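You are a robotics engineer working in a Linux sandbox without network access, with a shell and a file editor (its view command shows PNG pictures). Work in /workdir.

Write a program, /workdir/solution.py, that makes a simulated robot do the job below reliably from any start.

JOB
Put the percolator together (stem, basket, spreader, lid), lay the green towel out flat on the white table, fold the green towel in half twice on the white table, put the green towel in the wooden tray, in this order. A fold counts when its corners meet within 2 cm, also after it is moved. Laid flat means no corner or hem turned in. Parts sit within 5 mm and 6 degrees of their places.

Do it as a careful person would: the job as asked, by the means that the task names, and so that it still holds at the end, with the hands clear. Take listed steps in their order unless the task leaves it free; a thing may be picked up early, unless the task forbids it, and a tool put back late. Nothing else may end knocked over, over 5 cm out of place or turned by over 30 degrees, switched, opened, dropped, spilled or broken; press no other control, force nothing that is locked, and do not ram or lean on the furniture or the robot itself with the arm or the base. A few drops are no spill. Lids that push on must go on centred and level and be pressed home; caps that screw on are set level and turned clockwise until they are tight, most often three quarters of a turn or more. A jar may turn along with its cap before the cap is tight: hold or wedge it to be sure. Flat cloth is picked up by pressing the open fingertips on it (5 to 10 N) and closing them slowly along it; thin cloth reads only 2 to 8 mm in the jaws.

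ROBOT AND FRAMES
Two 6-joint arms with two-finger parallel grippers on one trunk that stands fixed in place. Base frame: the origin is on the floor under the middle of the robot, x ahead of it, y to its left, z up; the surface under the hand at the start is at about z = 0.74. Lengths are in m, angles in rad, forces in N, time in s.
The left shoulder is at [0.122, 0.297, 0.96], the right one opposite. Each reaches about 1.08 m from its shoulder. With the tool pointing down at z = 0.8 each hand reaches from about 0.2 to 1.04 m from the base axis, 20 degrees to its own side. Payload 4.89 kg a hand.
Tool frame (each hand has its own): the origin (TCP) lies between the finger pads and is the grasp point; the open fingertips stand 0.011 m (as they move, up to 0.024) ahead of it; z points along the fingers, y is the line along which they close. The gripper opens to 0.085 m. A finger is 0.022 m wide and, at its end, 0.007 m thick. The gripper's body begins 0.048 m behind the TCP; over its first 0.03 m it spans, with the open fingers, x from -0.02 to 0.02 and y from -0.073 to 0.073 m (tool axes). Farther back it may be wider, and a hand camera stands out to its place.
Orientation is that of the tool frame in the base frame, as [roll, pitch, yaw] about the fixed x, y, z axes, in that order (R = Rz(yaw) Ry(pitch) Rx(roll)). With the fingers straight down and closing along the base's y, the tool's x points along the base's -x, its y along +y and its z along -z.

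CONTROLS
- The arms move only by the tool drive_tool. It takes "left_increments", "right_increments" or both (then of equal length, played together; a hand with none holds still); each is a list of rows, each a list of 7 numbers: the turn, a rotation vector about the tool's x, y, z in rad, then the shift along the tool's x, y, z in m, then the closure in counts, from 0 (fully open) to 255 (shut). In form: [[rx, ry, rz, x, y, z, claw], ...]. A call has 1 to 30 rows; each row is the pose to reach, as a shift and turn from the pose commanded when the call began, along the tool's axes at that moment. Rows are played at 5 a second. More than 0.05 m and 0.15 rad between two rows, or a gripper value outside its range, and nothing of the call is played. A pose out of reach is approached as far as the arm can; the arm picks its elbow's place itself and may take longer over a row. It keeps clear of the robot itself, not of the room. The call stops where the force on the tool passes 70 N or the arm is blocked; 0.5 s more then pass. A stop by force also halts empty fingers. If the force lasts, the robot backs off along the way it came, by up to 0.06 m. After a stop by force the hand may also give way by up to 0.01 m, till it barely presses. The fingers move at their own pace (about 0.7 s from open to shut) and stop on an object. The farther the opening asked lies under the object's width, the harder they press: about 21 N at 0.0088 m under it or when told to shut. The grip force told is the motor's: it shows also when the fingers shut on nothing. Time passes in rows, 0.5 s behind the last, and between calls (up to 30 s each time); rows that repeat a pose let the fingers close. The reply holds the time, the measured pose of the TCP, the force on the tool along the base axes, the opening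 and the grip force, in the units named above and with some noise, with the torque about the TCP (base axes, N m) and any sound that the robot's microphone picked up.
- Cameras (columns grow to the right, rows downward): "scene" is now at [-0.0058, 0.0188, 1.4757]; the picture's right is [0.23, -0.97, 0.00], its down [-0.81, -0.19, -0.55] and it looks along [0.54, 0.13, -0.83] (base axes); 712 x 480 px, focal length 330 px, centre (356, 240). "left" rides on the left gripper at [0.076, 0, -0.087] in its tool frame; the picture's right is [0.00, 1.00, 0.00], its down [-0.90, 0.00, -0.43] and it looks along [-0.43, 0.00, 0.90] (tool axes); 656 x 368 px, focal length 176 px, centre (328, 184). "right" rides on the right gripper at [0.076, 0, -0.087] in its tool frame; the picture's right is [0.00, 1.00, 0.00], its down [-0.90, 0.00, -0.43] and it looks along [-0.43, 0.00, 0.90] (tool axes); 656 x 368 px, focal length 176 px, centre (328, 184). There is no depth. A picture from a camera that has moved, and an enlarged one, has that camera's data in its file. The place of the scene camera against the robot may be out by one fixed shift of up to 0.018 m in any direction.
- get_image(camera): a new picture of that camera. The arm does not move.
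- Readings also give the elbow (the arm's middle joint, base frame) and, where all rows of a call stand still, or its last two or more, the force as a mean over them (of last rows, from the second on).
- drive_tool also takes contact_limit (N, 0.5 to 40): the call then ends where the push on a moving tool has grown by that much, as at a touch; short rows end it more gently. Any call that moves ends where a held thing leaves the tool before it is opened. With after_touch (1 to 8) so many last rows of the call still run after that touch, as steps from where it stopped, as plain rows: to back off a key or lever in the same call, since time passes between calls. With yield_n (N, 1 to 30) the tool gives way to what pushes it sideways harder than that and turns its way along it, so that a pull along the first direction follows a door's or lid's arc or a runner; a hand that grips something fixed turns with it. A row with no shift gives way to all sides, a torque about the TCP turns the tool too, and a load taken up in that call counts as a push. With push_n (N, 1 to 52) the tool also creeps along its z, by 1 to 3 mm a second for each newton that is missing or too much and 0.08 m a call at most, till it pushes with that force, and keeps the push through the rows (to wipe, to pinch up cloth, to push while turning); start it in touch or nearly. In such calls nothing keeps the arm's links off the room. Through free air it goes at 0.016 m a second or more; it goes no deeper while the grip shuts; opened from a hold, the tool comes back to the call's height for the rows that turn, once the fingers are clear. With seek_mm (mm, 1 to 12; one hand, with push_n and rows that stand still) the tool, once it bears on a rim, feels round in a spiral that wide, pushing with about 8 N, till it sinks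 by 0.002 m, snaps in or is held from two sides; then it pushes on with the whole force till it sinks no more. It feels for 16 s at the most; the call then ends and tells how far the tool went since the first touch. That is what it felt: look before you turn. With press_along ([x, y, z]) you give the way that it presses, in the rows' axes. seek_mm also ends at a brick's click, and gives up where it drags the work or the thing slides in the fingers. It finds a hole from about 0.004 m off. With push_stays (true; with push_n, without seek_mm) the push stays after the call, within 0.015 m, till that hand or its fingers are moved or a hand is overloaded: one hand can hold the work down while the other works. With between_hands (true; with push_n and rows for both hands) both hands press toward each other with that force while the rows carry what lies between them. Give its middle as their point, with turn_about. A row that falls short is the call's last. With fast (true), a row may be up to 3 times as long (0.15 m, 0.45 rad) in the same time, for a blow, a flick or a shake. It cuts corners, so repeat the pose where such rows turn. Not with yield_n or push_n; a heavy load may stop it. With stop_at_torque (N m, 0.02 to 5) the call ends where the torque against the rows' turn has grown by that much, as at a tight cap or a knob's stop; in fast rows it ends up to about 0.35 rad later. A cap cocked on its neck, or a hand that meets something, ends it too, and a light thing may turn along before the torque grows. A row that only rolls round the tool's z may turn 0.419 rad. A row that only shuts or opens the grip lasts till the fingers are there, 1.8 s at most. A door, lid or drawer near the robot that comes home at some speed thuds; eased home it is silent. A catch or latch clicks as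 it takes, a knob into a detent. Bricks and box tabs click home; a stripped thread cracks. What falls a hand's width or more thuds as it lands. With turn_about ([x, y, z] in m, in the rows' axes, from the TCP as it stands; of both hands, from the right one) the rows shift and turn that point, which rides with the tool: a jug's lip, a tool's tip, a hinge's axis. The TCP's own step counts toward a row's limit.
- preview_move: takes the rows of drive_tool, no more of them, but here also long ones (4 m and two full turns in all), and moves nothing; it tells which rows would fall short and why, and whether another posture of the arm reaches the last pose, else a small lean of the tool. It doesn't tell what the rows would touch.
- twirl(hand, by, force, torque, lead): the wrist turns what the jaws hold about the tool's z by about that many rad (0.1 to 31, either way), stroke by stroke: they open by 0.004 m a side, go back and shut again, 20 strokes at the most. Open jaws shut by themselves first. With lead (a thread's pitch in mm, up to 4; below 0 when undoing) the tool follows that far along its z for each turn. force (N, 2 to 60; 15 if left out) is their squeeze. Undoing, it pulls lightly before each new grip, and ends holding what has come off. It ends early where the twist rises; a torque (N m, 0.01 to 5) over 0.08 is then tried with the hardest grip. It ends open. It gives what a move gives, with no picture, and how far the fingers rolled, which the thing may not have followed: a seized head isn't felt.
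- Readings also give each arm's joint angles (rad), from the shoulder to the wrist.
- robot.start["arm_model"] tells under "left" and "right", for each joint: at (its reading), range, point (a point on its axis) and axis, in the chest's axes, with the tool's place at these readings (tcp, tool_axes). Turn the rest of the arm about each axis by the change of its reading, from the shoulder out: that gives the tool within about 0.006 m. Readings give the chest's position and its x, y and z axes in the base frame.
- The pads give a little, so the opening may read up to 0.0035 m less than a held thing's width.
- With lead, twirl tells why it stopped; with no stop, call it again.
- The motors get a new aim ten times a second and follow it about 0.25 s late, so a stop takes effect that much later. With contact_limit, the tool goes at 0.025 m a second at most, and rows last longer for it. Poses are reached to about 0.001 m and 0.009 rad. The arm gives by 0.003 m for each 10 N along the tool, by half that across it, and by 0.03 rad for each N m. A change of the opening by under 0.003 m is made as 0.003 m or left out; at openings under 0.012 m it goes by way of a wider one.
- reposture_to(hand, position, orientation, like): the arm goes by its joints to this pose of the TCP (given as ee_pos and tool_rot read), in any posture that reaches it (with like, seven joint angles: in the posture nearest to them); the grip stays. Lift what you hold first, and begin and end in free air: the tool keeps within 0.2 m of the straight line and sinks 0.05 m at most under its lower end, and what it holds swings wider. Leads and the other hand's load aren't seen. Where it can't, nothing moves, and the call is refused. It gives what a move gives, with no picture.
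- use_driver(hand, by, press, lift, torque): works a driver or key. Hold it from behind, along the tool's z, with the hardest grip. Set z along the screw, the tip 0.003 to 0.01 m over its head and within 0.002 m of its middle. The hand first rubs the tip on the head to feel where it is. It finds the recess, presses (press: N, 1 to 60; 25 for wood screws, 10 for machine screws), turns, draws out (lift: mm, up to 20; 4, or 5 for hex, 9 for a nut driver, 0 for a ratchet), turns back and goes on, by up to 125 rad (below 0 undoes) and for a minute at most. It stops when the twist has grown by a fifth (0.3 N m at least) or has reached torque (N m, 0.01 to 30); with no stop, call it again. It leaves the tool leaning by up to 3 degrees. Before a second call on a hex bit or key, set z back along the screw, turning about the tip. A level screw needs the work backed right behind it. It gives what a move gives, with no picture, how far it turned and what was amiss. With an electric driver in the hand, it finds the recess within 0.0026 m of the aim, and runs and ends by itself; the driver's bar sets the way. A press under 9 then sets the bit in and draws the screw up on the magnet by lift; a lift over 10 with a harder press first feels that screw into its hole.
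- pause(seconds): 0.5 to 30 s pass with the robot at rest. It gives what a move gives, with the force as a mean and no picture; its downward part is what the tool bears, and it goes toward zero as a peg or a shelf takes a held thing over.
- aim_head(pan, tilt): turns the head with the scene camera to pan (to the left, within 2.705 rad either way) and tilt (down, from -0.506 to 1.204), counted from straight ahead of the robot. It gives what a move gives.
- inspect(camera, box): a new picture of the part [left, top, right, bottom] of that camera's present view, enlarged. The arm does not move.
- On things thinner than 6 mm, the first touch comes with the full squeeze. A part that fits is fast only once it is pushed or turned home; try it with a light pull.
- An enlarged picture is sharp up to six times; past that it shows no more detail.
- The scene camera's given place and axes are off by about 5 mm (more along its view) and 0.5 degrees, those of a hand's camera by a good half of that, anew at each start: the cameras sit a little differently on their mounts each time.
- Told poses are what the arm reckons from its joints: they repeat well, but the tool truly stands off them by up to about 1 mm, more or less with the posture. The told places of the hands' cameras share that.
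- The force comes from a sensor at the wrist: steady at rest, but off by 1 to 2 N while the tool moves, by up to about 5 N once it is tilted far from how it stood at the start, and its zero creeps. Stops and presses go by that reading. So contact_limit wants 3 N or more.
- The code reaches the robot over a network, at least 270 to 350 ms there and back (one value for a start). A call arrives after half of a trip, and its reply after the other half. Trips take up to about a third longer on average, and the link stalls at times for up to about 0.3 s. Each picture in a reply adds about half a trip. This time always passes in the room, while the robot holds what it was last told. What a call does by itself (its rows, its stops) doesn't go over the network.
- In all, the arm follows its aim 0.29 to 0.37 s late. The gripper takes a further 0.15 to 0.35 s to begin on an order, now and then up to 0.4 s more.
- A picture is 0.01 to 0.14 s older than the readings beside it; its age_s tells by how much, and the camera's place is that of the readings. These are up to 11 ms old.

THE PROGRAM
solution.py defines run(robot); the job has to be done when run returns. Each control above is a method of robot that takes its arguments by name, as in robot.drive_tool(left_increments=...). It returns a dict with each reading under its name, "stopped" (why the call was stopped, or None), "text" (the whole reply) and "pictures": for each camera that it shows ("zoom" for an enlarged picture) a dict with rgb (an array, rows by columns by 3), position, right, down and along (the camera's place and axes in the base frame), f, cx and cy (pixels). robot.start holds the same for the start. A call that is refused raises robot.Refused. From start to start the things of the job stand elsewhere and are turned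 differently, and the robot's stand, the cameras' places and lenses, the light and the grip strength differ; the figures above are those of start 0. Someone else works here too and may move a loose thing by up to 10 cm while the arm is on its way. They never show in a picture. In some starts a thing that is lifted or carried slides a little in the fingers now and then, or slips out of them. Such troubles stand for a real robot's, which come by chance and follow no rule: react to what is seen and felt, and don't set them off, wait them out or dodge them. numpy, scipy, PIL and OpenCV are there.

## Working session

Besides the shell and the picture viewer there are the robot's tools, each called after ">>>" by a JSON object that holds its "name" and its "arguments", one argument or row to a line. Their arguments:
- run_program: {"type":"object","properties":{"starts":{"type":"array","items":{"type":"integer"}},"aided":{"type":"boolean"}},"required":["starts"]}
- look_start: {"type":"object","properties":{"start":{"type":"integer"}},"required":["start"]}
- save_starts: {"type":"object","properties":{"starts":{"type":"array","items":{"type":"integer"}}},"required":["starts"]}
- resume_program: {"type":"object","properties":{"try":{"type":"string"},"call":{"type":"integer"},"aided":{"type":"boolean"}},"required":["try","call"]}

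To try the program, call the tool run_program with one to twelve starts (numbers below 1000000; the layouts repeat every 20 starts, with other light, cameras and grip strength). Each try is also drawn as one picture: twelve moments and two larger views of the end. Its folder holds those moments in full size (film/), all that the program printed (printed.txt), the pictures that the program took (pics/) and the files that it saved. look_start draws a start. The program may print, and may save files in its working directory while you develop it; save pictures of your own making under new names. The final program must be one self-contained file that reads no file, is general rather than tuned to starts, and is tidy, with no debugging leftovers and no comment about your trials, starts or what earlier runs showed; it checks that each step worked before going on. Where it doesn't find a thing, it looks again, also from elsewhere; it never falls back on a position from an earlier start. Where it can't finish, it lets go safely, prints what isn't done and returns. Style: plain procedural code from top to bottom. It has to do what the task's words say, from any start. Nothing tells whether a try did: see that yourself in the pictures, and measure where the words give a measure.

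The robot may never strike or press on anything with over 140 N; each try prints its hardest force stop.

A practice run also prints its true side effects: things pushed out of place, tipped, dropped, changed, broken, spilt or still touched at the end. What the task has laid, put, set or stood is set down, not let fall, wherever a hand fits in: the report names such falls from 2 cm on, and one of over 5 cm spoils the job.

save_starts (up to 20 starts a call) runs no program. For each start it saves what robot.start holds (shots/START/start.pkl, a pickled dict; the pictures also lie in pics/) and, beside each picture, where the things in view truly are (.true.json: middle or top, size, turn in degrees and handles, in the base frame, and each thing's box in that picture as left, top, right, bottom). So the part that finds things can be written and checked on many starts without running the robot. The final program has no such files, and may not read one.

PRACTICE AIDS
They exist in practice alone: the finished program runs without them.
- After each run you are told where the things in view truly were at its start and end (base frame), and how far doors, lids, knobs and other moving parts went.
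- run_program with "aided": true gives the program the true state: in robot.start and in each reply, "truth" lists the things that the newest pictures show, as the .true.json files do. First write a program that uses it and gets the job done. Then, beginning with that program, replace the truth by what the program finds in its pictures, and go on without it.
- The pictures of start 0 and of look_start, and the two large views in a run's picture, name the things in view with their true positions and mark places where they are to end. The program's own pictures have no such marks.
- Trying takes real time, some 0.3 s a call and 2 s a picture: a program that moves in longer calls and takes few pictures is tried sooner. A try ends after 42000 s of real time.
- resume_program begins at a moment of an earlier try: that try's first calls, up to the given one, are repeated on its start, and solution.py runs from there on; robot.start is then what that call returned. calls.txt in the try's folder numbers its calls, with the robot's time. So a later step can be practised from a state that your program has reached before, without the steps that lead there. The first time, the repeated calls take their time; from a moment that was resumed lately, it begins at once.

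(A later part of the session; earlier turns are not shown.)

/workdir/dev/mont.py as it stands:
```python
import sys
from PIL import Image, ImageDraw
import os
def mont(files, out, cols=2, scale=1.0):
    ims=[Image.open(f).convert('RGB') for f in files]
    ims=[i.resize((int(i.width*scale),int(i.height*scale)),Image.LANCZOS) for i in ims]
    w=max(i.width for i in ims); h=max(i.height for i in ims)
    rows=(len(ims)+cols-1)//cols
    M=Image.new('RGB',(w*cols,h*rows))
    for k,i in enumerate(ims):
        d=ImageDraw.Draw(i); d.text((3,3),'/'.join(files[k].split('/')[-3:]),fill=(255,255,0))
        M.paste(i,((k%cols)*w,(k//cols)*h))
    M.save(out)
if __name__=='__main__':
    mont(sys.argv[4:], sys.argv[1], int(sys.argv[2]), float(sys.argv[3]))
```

View /workdir/tmp/a.png

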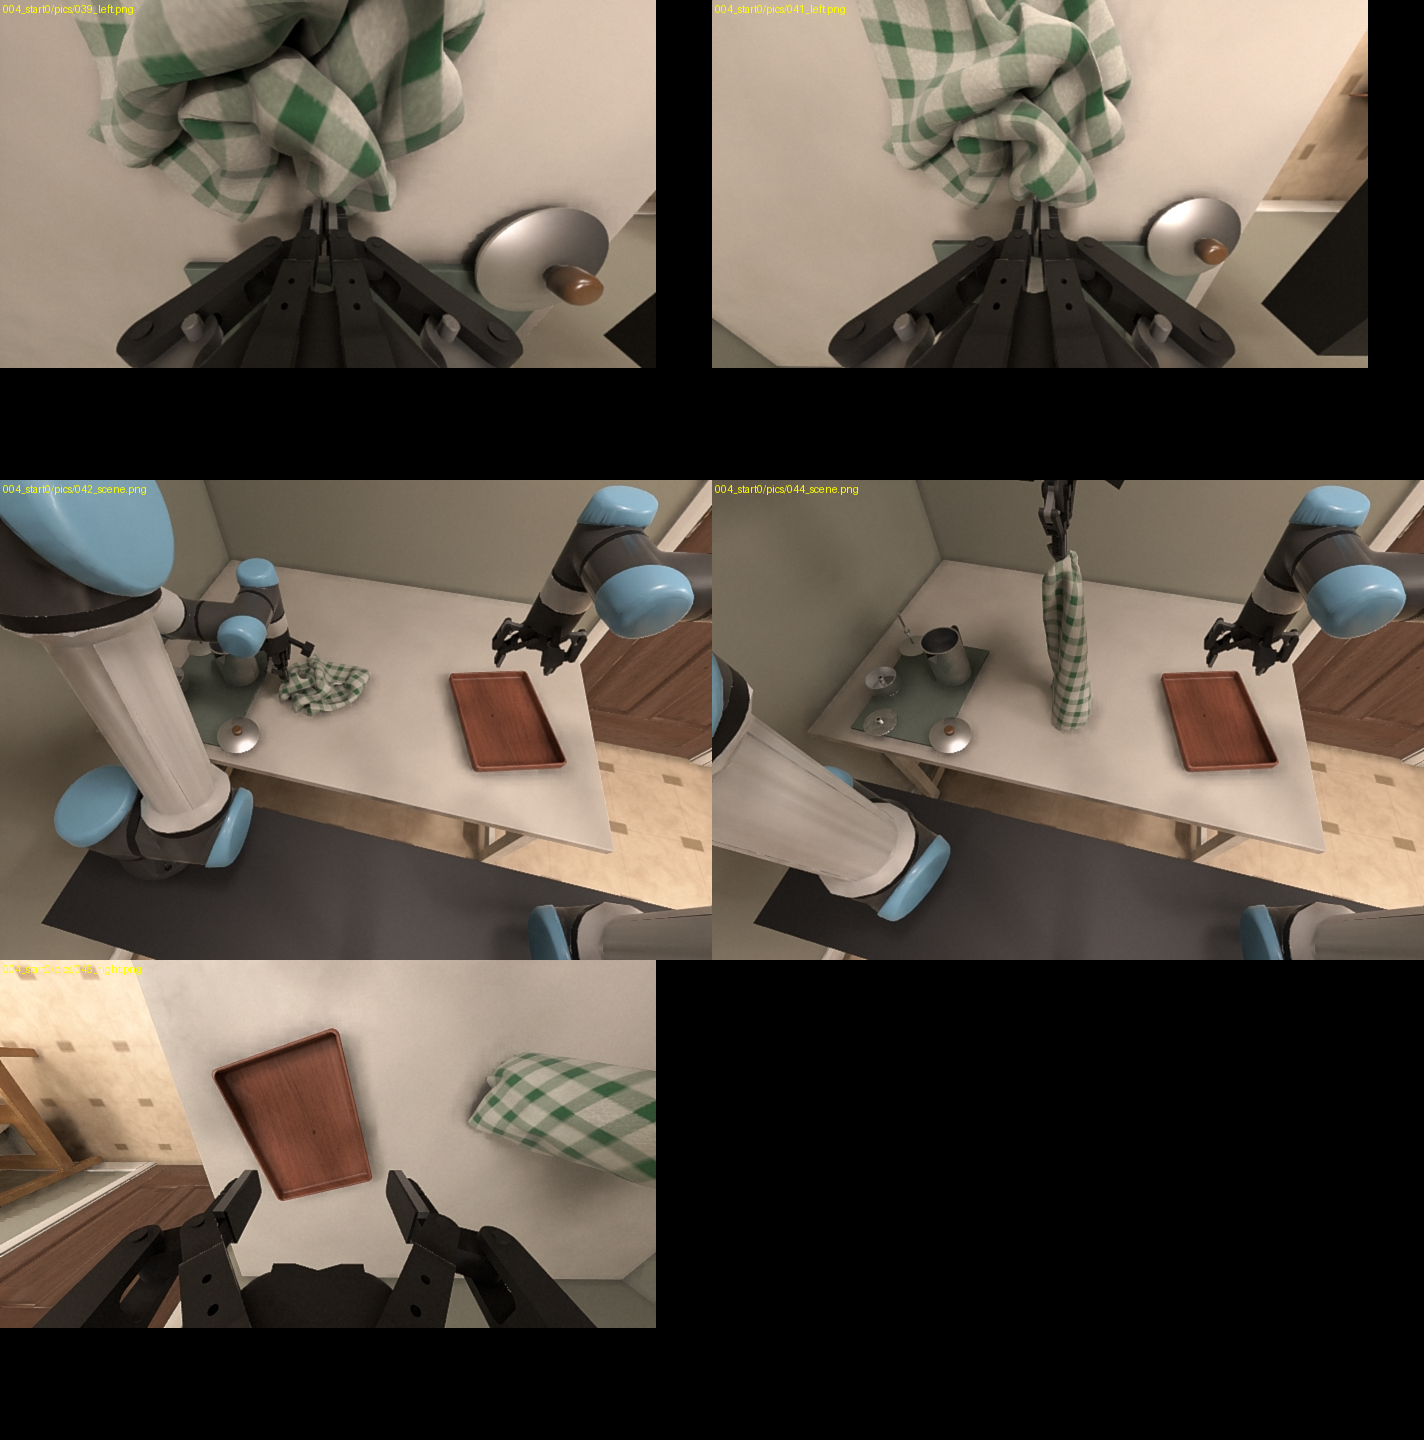

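```bash
cd /workdir; cat > dev/base.py <<'E'
import math, time, pickle
import numpy as np
import cv2
from scipy.spatial.transform import Rotation as Rot

S = {}
HANDS = ('left', 'right')
TABLE = 0.74
FLIP = np.diag([-1.0, 1.0, -1.0])

def unit(v):
    v = np.asarray(v, float)
    return v / np.linalg.norm(v)

def wrap(a):
    return (a + np.pi) % (2 * np.pi) - np.pi

def pose(xy, z, yaw=0.0, lean=(0.0, 0.0)):
    return np.array([xy[0], xy[1], z, yaw, lean[0], lean[1]], float)

def axes(q):
    return (Rot.from_rotvec([q[5], -q[4], 0]) * Rot.from_euler('z', q[3])).as_matrix() @ FLIP

def measured(hand):
    r = S['last']
    R = Rot.from_euler('xyz', r[hand + '_tool_rot']).as_matrix()
    side = np.hypot(R[0, 2], R[1, 2])
    lean = R[:2, 2] * math.atan2(side, -R[2, 2]) / max(side, 1e-9)
    flat = Rot.from_rotvec([-lean[1], lean[0], 0]).as_matrix() @ R @ FLIP
    arm = r[hand + '_joint angles'][0] * (-1 if hand == 'left' else 1)
    yaw = arm + wrap(math.atan2(flat[1, 0], flat[0, 0]) - arm)
    return np.array([*r[hand + '_ee_pos'], yaw, *lean])

def init(robot):
    S['robot'] = robot
    S['t0'] = time.time()
    S['last'] = robot.start
    if 'clock' not in robot.start:
        S['last'] = robot.pause(seconds=0.5)
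    S['cmd'] = {h: measured(h) for h in HANDS}
    S['claw'] = {h: 255 if S['last'][h + '_grip_force'] > 8 else counts(S['last'][h + '_gripper_width']) for h in HANDS}

def here(hand):
    return S['cmd'][hand].copy()

def counts(w):
    return float(np.clip(255 * (1 - w / 0.0853), 0, 255))

def tip(w):
    return 0.0245 - 0.0572 + math.sqrt(0.0572 ** 2 - (w / 2 - 0.005) ** 2)

def play(paths, **kw):
    n = max(len(v) for v in paths.values())
    paths = {h: v + [v[-1]] * (n - len(v)) for h, v in paths.items()}
    for i in range(0, n, 30):
        args = {}
        for h, v in paths.items():
            q0 = S['cmd'][h]
            R0 = axes(q0)
            args[h + '_increments'] = [[*map(float, Rot.from_matrix(R0.T @ axes(q)).as_rotvec()), *map(float, R0.T @ (q[:3] - q0[:3])), float(c)] for q, c in v[i:i + 30]]
        r = S['last'] = S['robot'].drive_tool(**args, **kw)
        for h, v in paths.items():
            q, c = v[i:i + 30][-1]
            q, m = q.copy(), measured(h)
            if r['stopped'] or 'push_n' in kw or np.linalg.norm(m[:3] - q[:3]) > 0.002:
                q[:3] = m[:3]
            if np.abs(m[3:] - q[3:]).max() > 0.02:
                q[3:] = m[3:]
            S['cmd'][h], S['claw'][h] = q, c
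        if r['stopped']:
            print('stopped:', r['stopped'][:110])
            break
    return r

def move(goals, claw=None, step=0.045, turn=0.13, hold=0, **kw):
    goals = {h: np.atleast_2d(g) for h, g in goals.items()}
    cur = {h: here(h) for h in goals}
    paths = {h: [] for h in goals}
    for k in range(max(len(g) for g in goals.values())):
        nxt = {h: g[min(k, len(g) - 1)] for h, g in goals.items()}
        n = max(max(1, math.ceil(np.linalg.norm((nxt[h] - cur[h])[:3]) / step - 1e-6), math.ceil(np.linalg.norm((nxt[h] - cur[h])[3:]) / turn)) for h in goals)
        for h in goals:
            c = S['claw'][h] if claw is None else claw[h] if isinstance(claw, dict) else claw
            paths[h] += [(cur[h] + (nxt[h] - cur[h]) * j / n, c) for j in range(1, n + 1)]
        cur = nxt
    return play({h: p + [p[-1]] * hold for h, p in paths.items()}, **kw)

def shifted(q, dx=0.0, dy=0.0, dz=0.0):
    return q + np.array([dx, dy, dz, 0, 0, 0])

def at_height(q, z):
    q = q.copy()
    q[2] = z
    return q

def project(pic, P):
    d = np.asarray(P, float) - pic['position']
    z = d @ pic['along']
    return np.stack([pic['cx'] + pic['f'] * (d @ pic['right']) / z, pic['cy'] + pic['f'] * (d @ pic['down']) / z], -1)

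def picture(cam):
    return S['robot'].get_image(camera=cam)['pictures'][cam]

def zoom(cam, box):
    return S['robot'].inspect(camera=cam, box=[int(round(b)) for b in box])['pictures']['zoom']

def truth(r=None):
    r = r or S['last']
    t = r.get('truth')
    if t is None: return {}
    if isinstance(t, dict): t = t['things']
    return {o['name']: o for o in t}

def state(tag, *hands):
    r = S['last']
    print(f"{tag} t={r['clock']} rt={time.time()-S['t0']:.0f}", *[f"{h[0]} {r[h + '_ee_pos']} F{r[h + '_force']} w{r[h + '_gripper_width']}" for h in hands])

def towel(tag='', cam='scene', box=None):
    r = S['robot'].get_image(camera=cam) if box is None else S['robot'].inspect(camera=cam, box=box)
    t = truth(r).get('green towel')
    if t:
        C = np.array(t['own_corners'])
        print(tag, t['own_corners'], t['lies_open'], t['top_z'], 'sides', np.round(np.linalg.norm(C - np.roll(C, -1, 0), axis=1), 3))
        return C

def pinch(goals, w=0.04, force=7, n=8):
    c0 = counts(w)
    move({h: [at_height(q, TABLE + 0.10), at_height(q, TABLE + tip(w) + 0.005)] for h, q in goals.items()}, claw=c0, step=0.04)
    play({h: [(here(h), c0)] * 3 + [(here(h), c0 + (255 - c0) * k / n) for k in range(1, n + 1)] + [(here(h), 255)] * 2 for h in goals}, push_n=force)
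    state('shut', *goals)

def release(hands, w=0.04, up=0.1):
    move({h: here(h) for h in hands}, claw=counts(w), hold=2)
    move({h: shifted(here(h), dz=up) for h in hands}, step=0.03)
E
cat > dev/t3.py <<'E'
def run(robot):
    init(robot)
    C = np.array(truth()['green towel']['own_corners'])
    move({'right': pose((0.45, -0.2), 1.0), 'left': pose(C[0], 1.0, math.pi / 2)})
    pinch({'left': pose(C[0, :2] + [-0.005, -0.018], 0, math.pi / 2)})
    move({'left': [pose((0.47, 0.36), 0.83, math.pi / 2), pose((0.40, 0.30), 0.83, 2.3), pose((0.385, 0.20), 0.77, 2.9)]}, step=0.03)
    release(['left'])
    move({'left': pose((0.45, 0.35), 1.0, math.pi / 2)})
    C = towel('moved', box=[230, 140, 420, 290])
    picture('left')
    pinch({'left': pose(C[3, :2] + [0.0, -0.018], 0, math.pi / 2)})
    move({'left': shifted(here('left'), 0.02, -0.02, 0.05)}, step=0.03)
    C = towel('left holds')
    b = unit(C[3, :2] - C[0, :2])
    move({'right': pose(C[0], 1.0, 0.9)})
    picture('right')
    pinch({'right': pose(C[0, :2] + 0.018 * b, 0, 0.9)})
    towel('both')
    move({'left': [pose((0.58, 0.33), 0.9, 1.2), pose((0.45, 0.27), 1.22, 0)], 'right': [pose((0.42, 0.16), 0.9, 0.7), pose((0.45, 0.05), 1.22, 0)]}, step=0.03)
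    towel('hang')
    move({'left': shifted(here('left'), dy=0.05), 'right': shifted(here('right'), dy=-0.05)}, step=0.005, contact_limit=3)
    state('taut', *HANDS)
    towel('taut')
    robot.pause(seconds=0.5)
E
cat dev/base.py dev/t3.py > solution.py
```

```text
(no output)
```

>>> {"name": "run_program", "arguments": {
  "starts": [0],
  "aided": true
}}

```text
start 0: the program ran to its end; ended at 50 s after 23 calls; force stops 0; side effects: none; picture: runs/005_start0/film.png
truly, at the start (base frame, m): pump stem middle [0.611, 0.65, 0.811], turned 152.0 degrees; coffee basket middle [0.445, 0.648, 0.769], turned 88.0 degrees; spreader disc middle [0.333, 0.6, 0.757], turned -102.0 degrees; percolator lid middle [0.339, 0.403, 0.765], turned -118.0 degrees; green towel middle [0.541, 0.255, 0.757], its own corners [[0.518, 0.381, 0.741], [0.453, 0.284, 0.741], [0.621, 0.194, 0.741], [0.587, 0.373, 0.741]], 31% lying open; white table top [0.675, 0.145, 0.74], turned -90.0 degrees; linen tray top [0.554, -0.25, 0.745], turned -73.0 degrees; percolator pot middle [0.546, 0.485, 0.814], turned -90.0 degrees; draining board middle [0.475, 0.545, 0.744], turned -90.0 degrees; wooden tray middle [0.554, -0.25, 0.754], turned -73.0 degrees
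truly, at the end (base frame, m): pump stem middle [0.611, 0.65, 0.811], turned 152.0 degrees; coffee basket middle [0.445, 0.648, 0.769], turned 88.0 degrees; spreader disc middle [0.333, 0.6, 0.757], turned -102.0 degrees; percolator lid middle [0.339, 0.403, 0.765], turned -118.0 degrees; green towel middle [0.502, 0.236, 0.753], its own corners [[0.38, 0.24, 0.747], [0.423, 0.254, 0.741], [0.616, 0.198, 0.741], [0.522, 0.395, 0.745]], 34% lying open; white table top [0.675, 0.145, 0.74], turned -90.0 degrees; linen tray top [0.554, -0.25, 0.745], turned -73.0 degrees
shut t=10.6 rt=22 l [0.5131, 0.3628, 0.7662] F[-2.0, 0.5, 13.4] w0.0028
moved [[0.381, 0.237, 0.751], [0.423, 0.254, 0.741], [0.617, 0.198, 0.741], [0.519, 0.386, 0.744]] 0.33 0.793 sides [0.046 0.202 0.212 0.203]
shut t=30.4 rt=72 l [0.5185, 0.3679, 0.7656] F[-0.5, -0.1, 7.1] w0.0
left holds [[0.38, 0.24, 0.747], [0.423, 0.254, 0.741], [0.616, 0.198, 0.741], [0.522, 0.395, 0.745]] 0.34 0.793 sides [0.046 0.201 0.218 0.21 ]
shut t=39.1 rt=82 r [0.3813, 0.2418, 0.983] F[0.2, 0.1, 0.3] w0.04
both [[0.38, 0.24, 0.747], [0.423, 0.254, 0.741], [0.616, 0.198, 0.741], [0.522, 0.395, 0.745]] 0.34 0.793 sides [0.046 0.201 0.218 0.21 ]
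hang [[0.38, 0.24, 0.747], [0.423, 0.254, 0.741], [0.616, 0.198, 0.741], [0.522, 0.395, 0.745]] 0.34 0.793 sides [0.046 0.201 0.218 0.21 ]
taut t=47.5 rt=88 l [0.4501, 0.3187, 1.2196] F[-0.2, -0.2, 0.5] w0.0 r [0.4503, -0.0003, 1.219] F[-0.1, 0.1, 0.2] w0.0
taut [[0.38, 0.24, 0.747], [0.423, 0.254, 0.741], [0.616, 0.198, 0.741], [0.522, 0.395, 0.745]] 0.34 0.793 sides [0.046 0.201 0.218 0.21 ]
```

```bash
cd /workdir; cut -c1-200 runs/005_start0/calls.txt | head -40; python3 dev/mont.py tmp/a.png 2 0.9 $(ls runs/005_start0/pics/*.png | tail -n +4 | head -n 4)
```

```text
1 3.5 s drive_tool
2 5.9 s drive_tool
3 10.6 s drive_tool
4 14.4 s drive_tool
5 16.6 s drive_tool
6 18.6 s drive_tool
7 21.6 s drive_tool
8 21.9 s inspect
9 22.4 s get_image
10 25.0 s drive_tool
11 30.4 s drive_tool
12 31.9 s drive_tool
13 32.2 s get_image
14 35.5 s drive_tool
15 35.8 s get_image
16 38.0 s drive_tool
17 39.1 s drive_tool
18 39.5 s get_image
19 44.1 s drive_tool
20 44.4 s get_image
21 47.5 s drive_tool
22 47.9 s get_image
23 49.5 s pause
```

View /workdir/tmp/a.png

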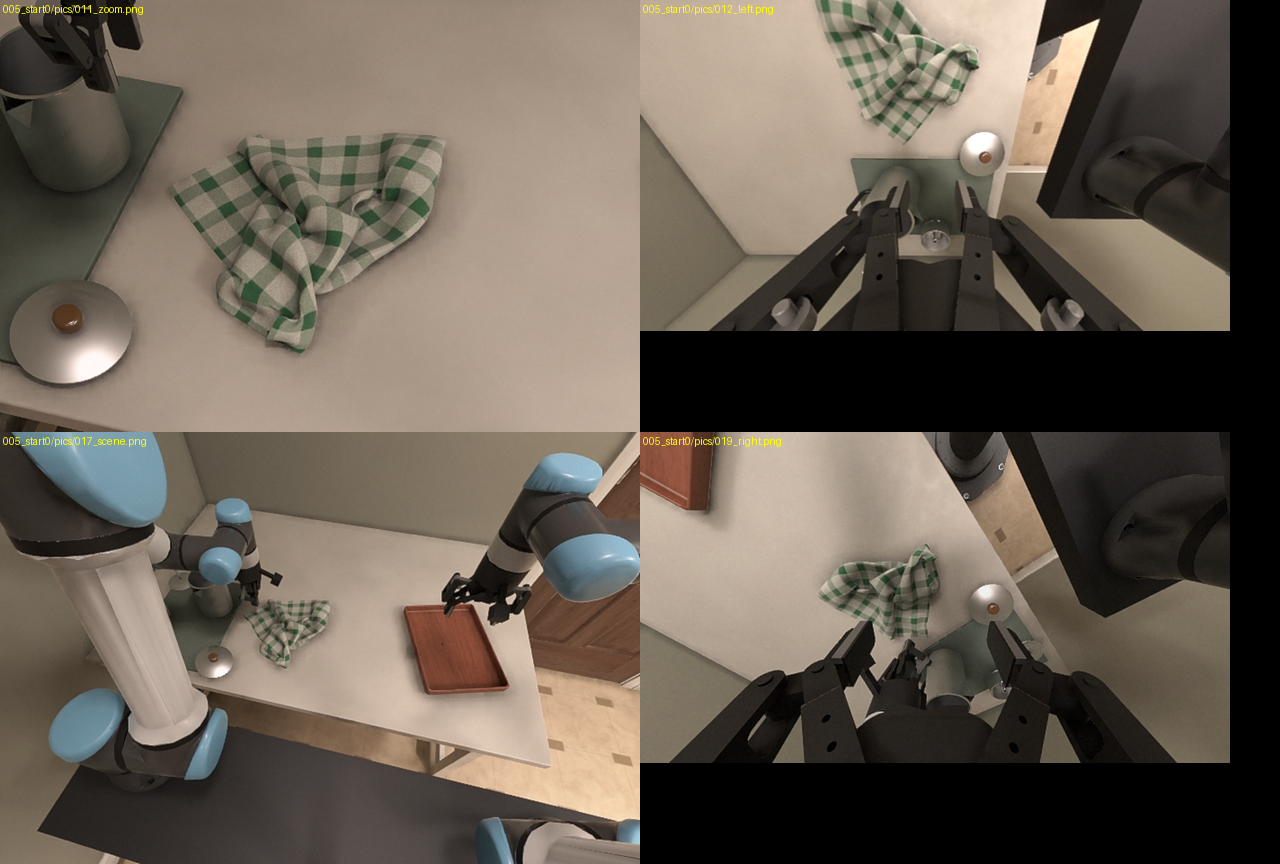

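```bash
cd /workdir; cat > dev/t4.py <<'E'
def preview(goals):
    args = {}
    for h, q in goals.items():
        q0 = here(h); R0 = axes(q0)
        args[h + '_increments'] = [[*map(float, Rot.from_matrix(R0.T @ axes(q)).as_rotvec()), *map(float, R0.T @ (q[:3] - q0[:3])), 0.0]]
    r = S['robot'].preview_move(**args)
    print({k: v for k, v in r.items()})
def run(robot):
    init(robot)
    C = towel('start')
    preview({'left': pose((0.52, 0.37), 0.77, math.pi / 2), 'right': pose((0.38, 0.24), 0.77, 0.9)})
    preview({'left': pose((0.52, 0.37), 0.77, math.pi / 2), 'right': pose((0.5, 0.07), 0.77, 0.9)})
    preview({'right': pose((0.9, 0.3), 0.77, 0.9)})
    pinch({'left': pose(C[3, :2] + [0.0, -0.03], 0, math.pi / 2)})
    move({'left': pose((0.60, 0.36), 0.82, math.pi / 2, (0, -0.3))}, step=0.03)
    C = towel('left holds')
    b = unit(C[3, :2] - C[0, :2])
    move({'right': pose(C[0], 1.0, 0.9, (0.1, 0.3))})
    picture('right')
    pinch({'right': pose(C[0, :2] + 0.022 * b, 0, 0.9)})
    towel('both')
    move({'left': [pose((0.58, 0.36), 0.9, 1.2), pose((0.45, 0.27), 1.22, 0)], 'right': [pose((0.42, 0.16), 0.9, 0.7), pose((0.45, 0.05), 1.22, 0)]}, step=0.03)
    towel('hang')
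    move({'left': shifted(here('left'), dy=0.05), 'right': shifted(here('right'), dy=-0.05)}, step=0.005, contact_limit=3)
    state('taut', *HANDS)
    towel('taut')
    robot.pause(seconds=0.5)
E
cat dev/base.py dev/t4.py > solution.py
```

```text
(no output)
```

>>> {"name": "resume_program", "arguments": {
  "try": "runs/005_start0",
  "call": 7,
  "aided": true
}}

```text
start 0: the program ran to its end; ended at 51 s after 18 calls; force stops 0; side effects: green towel is still touched; picture: runs/006_start0/film.png
truly, at the start (base frame, m): pump stem middle [0.611, 0.65, 0.811], turned 152.0 degrees; coffee basket middle [0.445, 0.648, 0.769], turned 88.0 degrees; spreader disc middle [0.333, 0.6, 0.757], turned -102.0 degrees; percolator lid middle [0.339, 0.403, 0.765], turned -118.0 degrees; green towel middle [0.541, 0.255, 0.757], its own corners [[0.518, 0.381, 0.741], [0.453, 0.284, 0.741], [0.621, 0.194, 0.741], [0.587, 0.373, 0.741]], 31% lying open; white table top [0.675, 0.145, 0.74], turned -90.0 degrees; linen tray top [0.554, -0.25, 0.745], turned -73.0 degrees; percolator pot middle [0.546, 0.485, 0.814], turned -90.0 degrees; draining board middle [0.475, 0.545, 0.744], turned -90.0 degrees; wooden tray middle [0.554, -0.25, 0.754], turned -73.0 degrees
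truly, at the end (base frame, m): pump stem middle [0.611, 0.65, 0.811], turned 152.0 degrees; coffee basket middle [0.445, 0.648, 0.769], turned 88.0 degrees; spreader disc middle [0.333, 0.6, 0.757], turned -102.0 degrees; percolator lid middle [0.339, 0.403, 0.765], turned -118.0 degrees; green towel middle [0.485, 0.2, 0.763], its own corners [[0.377, 0.146, 0.839], [0.398, 0.206, 0.741], [0.605, 0.202, 0.741], [0.41, 0.34, 0.744]], 34% lying open; white table top [0.675, 0.145, 0.74], turned -90.0 degrees; linen tray top [0.554, -0.25, 0.745], turned -73.0 degrees; percolator pot middle [0.546, 0.485, 0.814], turned -90.0 degrees; draining board middle [0.475, 0.545, 0.744], turned -90.0 degrees; wooden tray middle [0.554, -0.25, 0.754], turned -73.0 degrees
osture reaches the last pose from here)', 'truth': [{'name': 'pump stem', 'centre': [0.611, 0.65, 0.811], 'size': [0.09, 0.09, 0.124], 'yaw': 152.0, 'tilt': 0, 'foot_top_z': [0.749, 0.873]}, {'name': 'coffee basket', 'centre': [0.445, 0.648, 0.769], 'size': [0.079, 0.079, 0.04], 'yaw': 88.0, 'tilt': 0, 'foot_top_z': [0.749, 0.789]}, {'name': 'spreader disc', 'centre': [0.333, 0.6, 0.757], 'size': [0.083, 0.083, 0.016], 'yaw': -102.0, 'tilt': 0, 'foot_top_z': [0.749, 0.765]}, {'name': 'percolator lid', 'centre': [0.339, 0.403, 0.765], 'size': [0.103, 0.103, 0.037], 'yaw': -118.0, 'tilt': 8, 'foot_top_z': [0.737, 0.793]}, {'name': 'green towel', 'centre': [0.501, 0.234, 0.753], 'corners': [[0.372, 0.202, 0.741], [0.638, 0.13, 0.752], [0.607, 0.319, 0.746], [0.519, 0.386, 0.744]], 'top_z': 0.793, 'own_corners': [[0.381, 0.237, 0.751], [0.423, 0.254, 0.741], [0.617, 0.198, 0.741], [0.519, 0.386, 0.744]], 'lies_open': 0.33}, {'name': 'white table', 'top': [0.675, 0.145, 0.74], 'size': [1.25, 0.8], 'yaw': -90.0}, {'name':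 'linen tray', 'top': [0.554, -0.25, 0.745], 'size': [0.213, 0.288], 'yaw': -73.0}, {'name': 'percolator pot', 'centre': [0.546, 0.485, 0.814], 'size': [0.1, 0.157, 0.13], 'yaw': -90.0, 'tilt': 0, 'foot_top_z': [0.749, 0.879]}, {'name': 'wooden tray', 'centre': [0.554, -0.25, 0.754], 'size': [0.225, 0.3, 0.028], 'yaw': -73.0, 'tilt': 0, 'foot_top_z': [0.74, 0.768]}, {'name': 'draining board', 'centre': [0.475, 0.545, 0.744], 'size': [0.25, 0.35, 0.009], 'yaw': -90.0, 'tilt': 0, 'foot_top_z': [0.74, 0.749]}], 'pictures': {}}
shut t=29.8 rt=16 l [0.5189, 0.3566, 0.7657] F[-0.9, 0.3, 11.9] w0.0015
left holds [[0.389, 0.273, 0.741], [0.425, 0.257, 0.741], [0.617, 0.197, 0.741], [0.598, 0.382, 0.782]] 0.34 0.796 sides [0.039 0.201 0.19  0.239]
shut t=43.0 rt=71 r [0.4098, 0.284, 0.7684] F[1.2, 1.4, 6.2] w0.0024
both [[0.392, 0.289, 0.751], [0.419, 0.266, 0.741], [0.612, 0.197, 0.741], [0.601, 0.384, 0.784]] 0.34 0.795 sides [0.037 0.205 0.192 0.232]
stopped: stopped in row 5 (left hand): the held thing left the tool; the commanded pose is now the measured one
hang [[0.378, 0.2, 0.84], [0.412, 0.246, 0.741], [0.611, 0.198, 0.741], [0.46, 0.388, 0.744]] 0.35 0.848 sides [0.114 0.205 0.243 0.226]
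taut t=49.0 rt=96 l [0.586, 0.4101, 0.8739] F[0.2, -0.4, -0.3] w0.0 r [0.4162, 0.1483, 0.8548] F[-0.3, 0.3, -0.1] w0.0024
taut [[0.376, 0.145, 0.839], [0.398, 0.206, 0.741], [0.605, 0.202, 0.741], [0.41, 0.34, 0.744]] 0.34 0.849 sides [0.118 0.207 0.239 0.22 ]
```

```bash
cd /workdir; head -c 3000 runs/006_start0/printed.txt | sed "s/'truth'.*//" ; grep -o "'text': '[^']*'" runs/006_start0/printed.txt; python3 dev/mont.py tmp/a.png 2 0.9 $(ls runs/006_start0/pics/*.png | tail -n 5 | head -n 4)
```

```text
start [[0.381, 0.237, 0.751], [0.423, 0.254, 0.741], [0.617, 0.198, 0.741], [0.519, 0.386, 0.744]] 0.33 0.793 sides [0.046 0.202 0.212 0.203]
{'stopped': None, 'text': 'every row is in reach', 'every row is in reach': '', 
{'stopped': None, 'text': 'every row is in reach', 'every row is in reach': '', 'text': 'every row is in reach'
'text': 'every row is in reach'
'text': 'right hand would fall short: row 1 (row 1: joint 3 at its end (1 is at the shoulder); short by 0.2 m and 0.262 rad; no clear posture reaches the last pose from here)'
```

View /workdir/tmp/a.png

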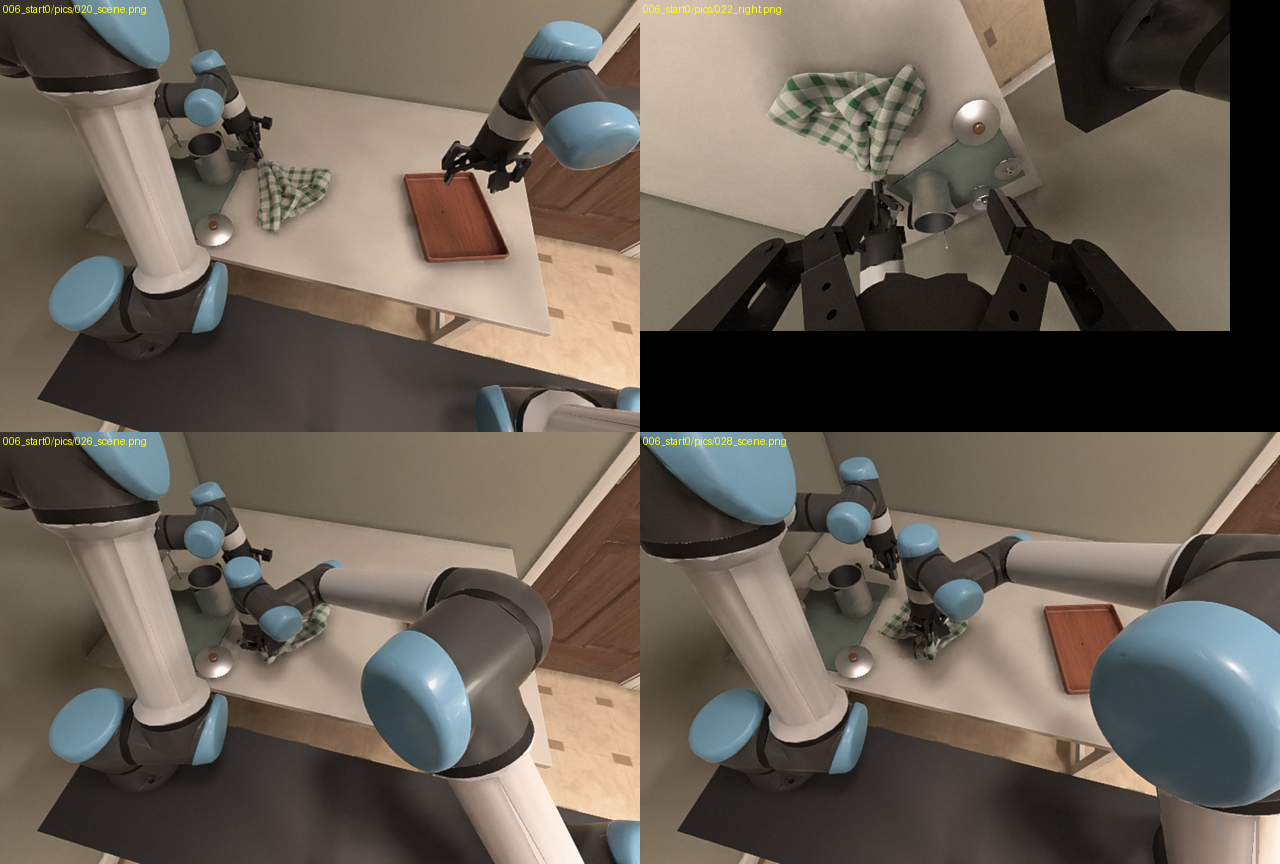

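```bash
cd /workdir; cat runs/006_start0/calls.txt | tr '\n' ';'; cat > dev/t4.py <<'E'
def run(robot):
    init(robot)
    print(here('left'), here('right'))
    move({'left': [pose((0.58, 0.33), 0.88, 1.2), pose((0.52, 0.27), 1.0, 0.6), pose((0.45, 0.245), 1.19, 0)], 'right': [pose((0.44, 0.22), 0.88, 0.7), pose((0.44, 0.11), 1.0, 0.4), pose((0.45, 0.065), 1.19, 0)]}, step=0.03)
    state('hang', *HANDS)
    towel('hang')
    for k in range(4):
        move({'left': shifted(here('left'), dy=0.004), 'right': shifted(here('right'), dy=-0.004)}, hold=2)
        state('taut', *HANDS)
        if abs(S['last']['left_force'][1] - S['last']['right_force'][1]) > 2.5: break
    towel('taut')
    robot.pause(seconds=0.5)
E
cat dev/base.py dev/t4.py > solution.py
```

```text
1 3.5 s drive_tool;2 5.9 s drive_tool;3 10.6 s drive_tool;4 14.4 s drive_tool;5 16.6 s drive_tool;6 18.6 s drive_tool;7 21.6 s drive_tool;8 21.9 s get_image;9 22.4 s preview_move;10 22.9 s preview_move;11 23.2 s preview_move;12 25.7 s drive_tool;13 29.8 s drive_tool;14 31.6 s drive_tool;15 31.9 s get_image;16 35.5 s drive_tool;17 35.8 s get_image;18 38.4 s drive_tool;19 43.0 s drive_tool;20 43.3 s get_image;21 45.4 s drive_tool;22 45.7 s get_image;23 49.0 s drive_tool;24 49.3 s get_image;25 50.8 s pause;
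```

>>> {"name": "resume_program", "arguments": {
  "try": "runs/006_start0",
  "call": 19,
  "aided": true
}}

```text
start 0: the program ran to its end; ended at 56 s after 8 calls; force stops 0; side effects: green towel is still touched; picture: runs/007_start0/film.png
truly, at the start (base frame, m): pump stem middle [0.611, 0.65, 0.811], turned 152.0 degrees; coffee basket middle [0.445, 0.648, 0.769], turned 88.0 degrees; spreader disc middle [0.333, 0.6, 0.757], turned -102.0 degrees; percolator lid middle [0.339, 0.403, 0.765], turned -118.0 degrees; green towel middle [0.541, 0.255, 0.757], its own corners [[0.518, 0.381, 0.741], [0.453, 0.284, 0.741], [0.621, 0.194, 0.741], [0.587, 0.373, 0.741]], 31% lying open; white table top [0.675, 0.145, 0.74], turned -90.0 degrees; linen tray top [0.554, -0.25, 0.745], turned -73.0 degrees; percolator pot middle [0.546, 0.485, 0.814], turned -90.0 degrees; draining board middle [0.475, 0.545, 0.744], turned -90.0 degrees; wooden tray middle [0.554, -0.25, 0.754], turned -73.0 degrees
truly, at the end (base frame, m): pump stem middle [0.611, 0.65, 0.811], turned 152.0 degrees; coffee basket middle [0.445, 0.648, 0.769], turned 88.0 degrees; spreader disc middle [0.333, 0.6, 0.757], turned -102.0 degrees; percolator lid middle [0.339, 0.403, 0.765], turned -118.0 degrees; green towel middle [0.47, 0.053, 0.98], its own corners [[0.433, 0.077, 1.167], [0.517, 0.095, 0.872], [0.4, 0.079, 0.741], [0.44, 0.03, 0.978]], 8% lying open; white table top [0.675, 0.145, 0.74], turned -90.0 degrees; linen tray top [0.554, -0.25, 0.745], turned -73.0 degrees
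[ 0.5991      0.3601      0.8177      1.57005886 -0.00370538 -0.29499797] [0.4097     0.284      0.7685     0.89858969 0.00669085 0.00745545]
hang t=47.6 rt=20 l [0.4496, 0.2447, 1.1892] F[0.1, -0.1, 0.0] w0.0008 r [0.4524, 0.0667, 1.1873] F[-0.1, 0.4, -0.3] w0.0024
hang [[0.416, 0.08, 1.169], [0.418, 0.075, 0.877], [0.497, 0.163, 0.758], [0.469, 0.255, 1.151]] 0.1 1.183 sides [0.292 0.168 0.405 0.184]
stopped: stopped in row 3 (left hand): the held thing left the tool; the commanded pose is now the measured one
taut t=49.4 rt=30 l [0.4499, 0.2487, 1.1891] F[0.1, 0.2, 0.1] w0.0 r [0.4522, 0.0635, 1.1874] F[-0.4, -0.3, -0.1] w0.0024
taut t=51.0 rt=37 l [0.4497, 0.2528, 1.1891] F[-0.2, -0.6, -0.1] w0.0 r [0.4523, 0.059, 1.1873] F[0.1, -0.1, -0.2] w0.0024
taut t=52.5 rt=44 l [0.45, 0.2569, 1.1894] F[0.1, -0.3, -0.2] w0.0 r [0.4525, 0.0556, 1.1869] F[-0.3, 0.2, -0.2] w0.0024
taut t=54.1 rt=50 l [0.4497, 0.2604, 1.189] F[0.0, -0.4, 0.2] w0.0 r [0.4524, 0.0512, 1.1877] F[-0.2, 0.1, -0.1] w0.0024
taut [[0.432, 0.077, 1.168], [0.516, 0.099, 0.872], [0.4, 0.079, 0.741], [0.441, 0.029, 0.978]] 0.08 1.183 sides [0.308 0.176 0.246 0.196]
```

```bash
cd /workdir; cat > dev/t5.py <<'E'
def run(robot):
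    init(robot)
    for k, (yaw, w, off, f) in enumerate([(0.0, 0.04, 0.035, 7), (0.0, 0.06, 0.045, 7), (math.pi / 2, 0.06, 0.045, 7)]):
        C = towel('start')
        move({'left': pose(C[3], 0.95, yaw)})
        q = pose(C[3, :2] + [0.0, -off], 0, yaw)
        pinch({'left': q}, w=w, force=f)
        zoom('left', [228, 130, 428, 250])
        q = here('left')
        move({'left': shifted(q, 0, -0.01, 0.06)}, step=0.02)
        state('lifted', 'left')
        zoom('left', [228, 130, 428, 250])
        move({'left': shifted(q, 0, 0, 0.001)}, step=0.02)
        c0 = counts(w)
        z0 = here('left')[2] - 0.001 - tip(0)
        play({'left': [(at_height(here('left'), z0 + tip(w * j / 6)), 255 + (c0 - 255) * j / 6) for j in range(1, 7)]})
        state('opened', 'left')
        move({'left': shifted(here('left'), dz=0.08)}, step=0.03)
        zoom('left', [228, 100, 428, 220])
    towel('end')
E
cat dev/base.py dev/t5.py > solution.py
```

```text
(no output)
```

>>> {"name": "resume_program", "arguments": {
  "try": "runs/005_start0",
  "call": 7,
  "aided": true
}}

```text
start 0: the program ran to its end; ended at 89 s after 34 calls; force stops 0; side effects: none; picture: runs/008_start0/film.png
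truly, at the start (base frame, m): pump stem middle [0.611, 0.65, 0.811], turned 152.0 degrees; coffee basket middle [0.445, 0.648, 0.769], turned 88.0 degrees; spreader disc middle [0.333, 0.6, 0.757], turned -102.0 degrees; percolator lid middle [0.339, 0.403, 0.765], turned -118.0 degrees; green towel middle [0.541, 0.255, 0.757], its own corners [[0.518, 0.381, 0.741], [0.453, 0.284, 0.741], [0.621, 0.194, 0.741], [0.587, 0.373, 0.741]], 31% lying open; white table top [0.675, 0.145, 0.74], turned -90.0 degrees; linen tray top [0.554, -0.25, 0.745], turned -73.0 degrees; percolator pot middle [0.546, 0.485, 0.814], turned -90.0 degrees; draining board middle [0.475, 0.545, 0.744], turned -90.0 degrees; wooden tray middle [0.554, -0.25, 0.754], turned -73.0 degrees
truly, at the end (base frame, m): pump stem middle [0.611, 0.65, 0.811], turned 152.0 degrees; coffee basket middle [0.445, 0.648, 0.769], turned 88.0 degrees; spreader disc middle [0.333, 0.6, 0.757], turned -102.0 degrees; percolator lid middle [0.339, 0.403, 0.765], turned -118.0 degrees; green towel middle [0.503, 0.241, 0.753], its own corners [[0.378, 0.244, 0.745], [0.423, 0.255, 0.741], [0.617, 0.198, 0.741], [0.509, 0.406, 0.744]], 37% lying open; white table top [0.675, 0.145, 0.74], turned -90.0 degrees; linen tray top [0.554, -0.25, 0.745], turned -73.0 degrees; percolator pot middle [0.546, 0.485, 0.814], turned -90.0 degrees; draining board middle [0.475, 0.545, 0.744], turned -90.0 degrees; wooden tray middle [0.554, -0.25, 0.754], turned -73.0 degrees
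start [[0.381, 0.237, 0.751], [0.423, 0.254, 0.741], [0.617, 0.198, 0.741], [0.519, 0.386, 0.744]] 0.33 0.793 sides [0.046 0.202 0.212 0.203]
shut t=32.0 rt=20 l [0.5192, 0.3524, 0.7656] F[0.1, 0.0, 7.3] w0.0024
lifted t=34.3 rt=32 l [0.5184, 0.3416, 0.8235] F[0.0, 0.1, -0.8] w0.0024
opened t=39.8 rt=55 l [0.5191, 0.3527, 0.7642] F[-0.1, -0.1, 1.7] w0.04
start [[0.381, 0.238, 0.749], [0.423, 0.254, 0.741], [0.617, 0.198, 0.741], [0.517, 0.391, 0.745]] 0.34 0.792 sides [0.046 0.202 0.217 0.205]
shut t=51.9 rt=86 l [0.5179, 0.3463, 0.7655] F[-4.5, 0.1, 20.0] w0.0032
lifted t=54.1 rt=94 l [0.5166, 0.3362, 0.8238] F[0.0, 0.2, -0.1] w0.0032
opened t=59.7 rt=112 l [0.5184, 0.346, 0.7605] F[0.0, 0.1, 1.7] w0.0601
start [[0.381, 0.244, 0.744], [0.423, 0.255, 0.741], [0.617, 0.198, 0.741], [0.52, 0.389, 0.744]] 0.36 0.793 sides [0.044 0.202 0.214 0.201]
shut t=78.0 rt=157 l [0.5206, 0.3437, 0.7654] F[-2.0, -0.3, 13.7] w0.0024
lifted t=80.3 rt=166 l [0.5203, 0.3335, 0.8244] F[0.1, 0.2, 0.0] w0.002
opened t=85.6 rt=187 l [0.5205, 0.3443, 0.7604] F[-0.1, -0.7, 5.9] w0.0603
end [[0.378, 0.244, 0.745], [0.423, 0.255, 0.741], [0.617, 0.198, 0.741], [0.509, 0.406, 0.744]] 0.37 0.792 sides [0.046 0.202 0.234 0.208]
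```

```bash
cd /workdir; R=$(ls -d runs/* | tail -1); python3 dev/mont.py tmp/a.png 3 0.7 $(ls $R/pics/*zoom.png | tail -n 9)
```

```text
(no output)
```

View /workdir/tmp/a.png

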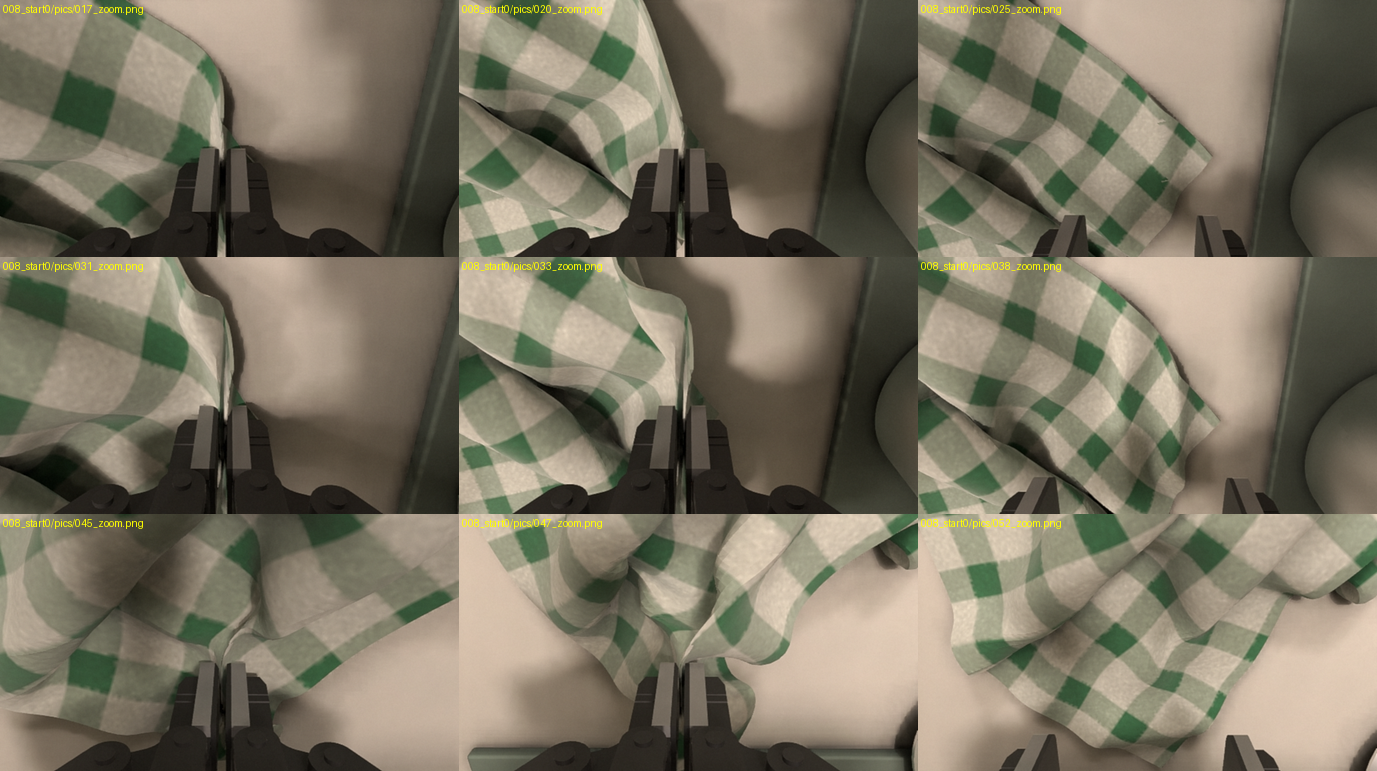

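```bash
cd /workdir; cat >> dev/base.py <<'E'

def unpinch(hands, w=0.04, up=0.08):
    c0 = counts(w)
    play({h: [(at_height(here(h), TABLE + 0.0012 + tip(w * j / 5)), 255 + (c0 - 255) * j / 5) for j in range(0, 6)] for h in hands})
    state('opened', *hands)
    move({h: shifted(here(h), dz=up) for h in hands}, step=0.03)
E
cat > dev/t4.py <<'E'
def run(robot):
    init(robot)
    C = towel('start')
    move({'left': pose(C[3], 0.95, 0)})
    pinch({'left': pose(C[3, :2] + [0.0, -0.035], 0, 0)})
    move({'left': pose((0.57, 0.35), 0.82, 0.3, (-0.2, -0.2))}, step=0.03)
    C = towel('left holds')
    b = unit(C[3, :2] - C[0, :2])
    move({'right': pose(C[0], 1.0, 0.9, (0.1, 0.3))})
    pinch({'right': pose(C[0, :2] + 0.022 * b, 0, 0.9)})
    towel('both')
    move({'left': [pose((0.57, 0.33), 0.88, 0.0), pose((0.52, 0.27), 1.0, -0.4), pose((0.45, 0.245), 1.19, -0.8, (0, -0.15))], 'right': [pose((0.44, 0.22), 0.88, 0.7), pose((0.44, 0.11), 1.0, 0.4), pose((0.45, 0.075), 1.19, 0, (0, 0.15))]}, step=0.03)
    state('hang', *HANDS)
    towel('hang')
    for k in range(5):
        move({'left': shifted(here('left'), dy=0.005), 'right': shifted(here('right'), dy=-0.005)}, hold=2)
        state('taut', *HANDS)
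        if abs(S['last']['left_force'][1] - S['last']['right_force'][1]) > 1.5: break
    towel('taut')
    robot.pause(seconds=0.5)
E
cat dev/base.py dev/t4.py > solution.py
```

```text
(no output)
```

>>> {"name": "resume_program", "arguments": {
  "try": "runs/005_start0",
  "call": 7,
  "aided": true
}}

```text
start 0: the program ran to its end; ended at 58 s after 15 calls; force stops 0; side effects: green towel is still touched; picture: runs/009_start0/film.png
truly, at the start (base frame, m): pump stem middle [0.611, 0.65, 0.811], turned 152.0 degrees; coffee basket middle [0.445, 0.648, 0.769], turned 88.0 degrees; spreader disc middle [0.333, 0.6, 0.757], turned -102.0 degrees; percolator lid middle [0.339, 0.403, 0.765], turned -118.0 degrees; green towel middle [0.541, 0.255, 0.757], its own corners [[0.518, 0.381, 0.741], [0.453, 0.284, 0.741], [0.621, 0.194, 0.741], [0.587, 0.373, 0.741]], 31% lying open; white table top [0.675, 0.145, 0.74], turned -90.0 degrees; linen tray top [0.554, -0.25, 0.745], turned -73.0 degrees; percolator pot middle [0.546, 0.485, 0.814], turned -90.0 degrees; draining board middle [0.475, 0.545, 0.744], turned -90.0 degrees; wooden tray middle [0.554, -0.25, 0.754], turned -73.0 degrees
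truly, at the end (base frame, m): pump stem middle [0.611, 0.65, 0.811], turned 152.0 degrees; coffee basket middle [0.445, 0.648, 0.769], turned 88.0 degrees; spreader disc middle [0.333, 0.6, 0.757], turned -102.0 degrees; percolator lid middle [0.339, 0.403, 0.765], turned -118.0 degrees; green towel middle [0.447, 0.122, 1.046], its own corners [[0.4, 0.069, 1.181], [0.449, 0.119, 0.92], [0.47, 0.11, 0.795], [0.461, 0.249, 1.153]], 11% lying open; linen tray top [0.554, -0.25, 0.745], turned -73.0 degrees
start [[0.381, 0.237, 0.751], [0.423, 0.254, 0.741], [0.617, 0.198, 0.741], [0.519, 0.386, 0.744]] 0.33 0.793 sides [0.046 0.202 0.212 0.203]
shut t=32.0 rt=23 l [0.5192, 0.3524, 0.7656] F[0.1, 0.0, 7.3] w0.0024
left holds [[0.383, 0.248, 0.744], [0.424, 0.255, 0.741], [0.617, 0.198, 0.741], [0.56, 0.355, 0.779]] 0.32 0.812 sides [0.042 0.201 0.171 0.21 ]
shut t=48.8 rt=123 r [0.4039, 0.2602, 0.7698] F[1.7, -0.1, 6.9] w0.008
both [[0.378, 0.257, 0.76], [0.417, 0.265, 0.74], [0.61, 0.198, 0.741], [0.559, 0.355, 0.779]] 0.31 0.812 sides [0.045 0.204 0.169 0.207]
hang t=54.0 rt=154 l [0.4498, 0.2403, 1.19] F[2.1, -10.2, -0.4] w0.0032 r [0.4466, 0.076, 1.1869] F[-2.7, 10.1, 0.2] w0.0032
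hang [[0.402, 0.068, 1.181], [0.452, 0.121, 0.919], [0.474, 0.105, 0.793], [0.462, 0.246, 1.154]] 0.1 1.188 sides [0.272 0.129 0.388 0.19 ]
taut t=56.0 rt=164 l [0.4498, 0.2434, 1.1903] F[3.3, -16.8, -0.9] w0.0041 r [0.446, 0.0733, 1.1867] F[-3.8, 16.9, 0.4] w0.0032
taut [[0.4, 0.069, 1.181], [0.452, 0.122, 0.92], [0.472, 0.11, 0.795], [0.461, 0.249, 1.153]] 0.11 1.189 sides [0.271 0.127 0.384 0.192]
```

```bash
cd /workdir; R=$(ls -d runs/* | tail -1); python3 dev/mont.py tmp/a.png 2 0.9 $(ls $R/pics/*scene.png | tail -n 2); tail -n 12 $R/calls.txt | tr '\n' ';'
```

```text
11 32.0 s drive_tool;12 33.8 s drive_tool;13 34.2 s get_image;14 37.7 s drive_tool;15 40.0 s drive_tool;16 48.8 s drive_tool;17 49.1 s get_image;18 54.0 s drive_tool;19 54.3 s get_image;20 56.0 s drive_tool;21 56.4 s get_image;22 58.0 s pause;
```

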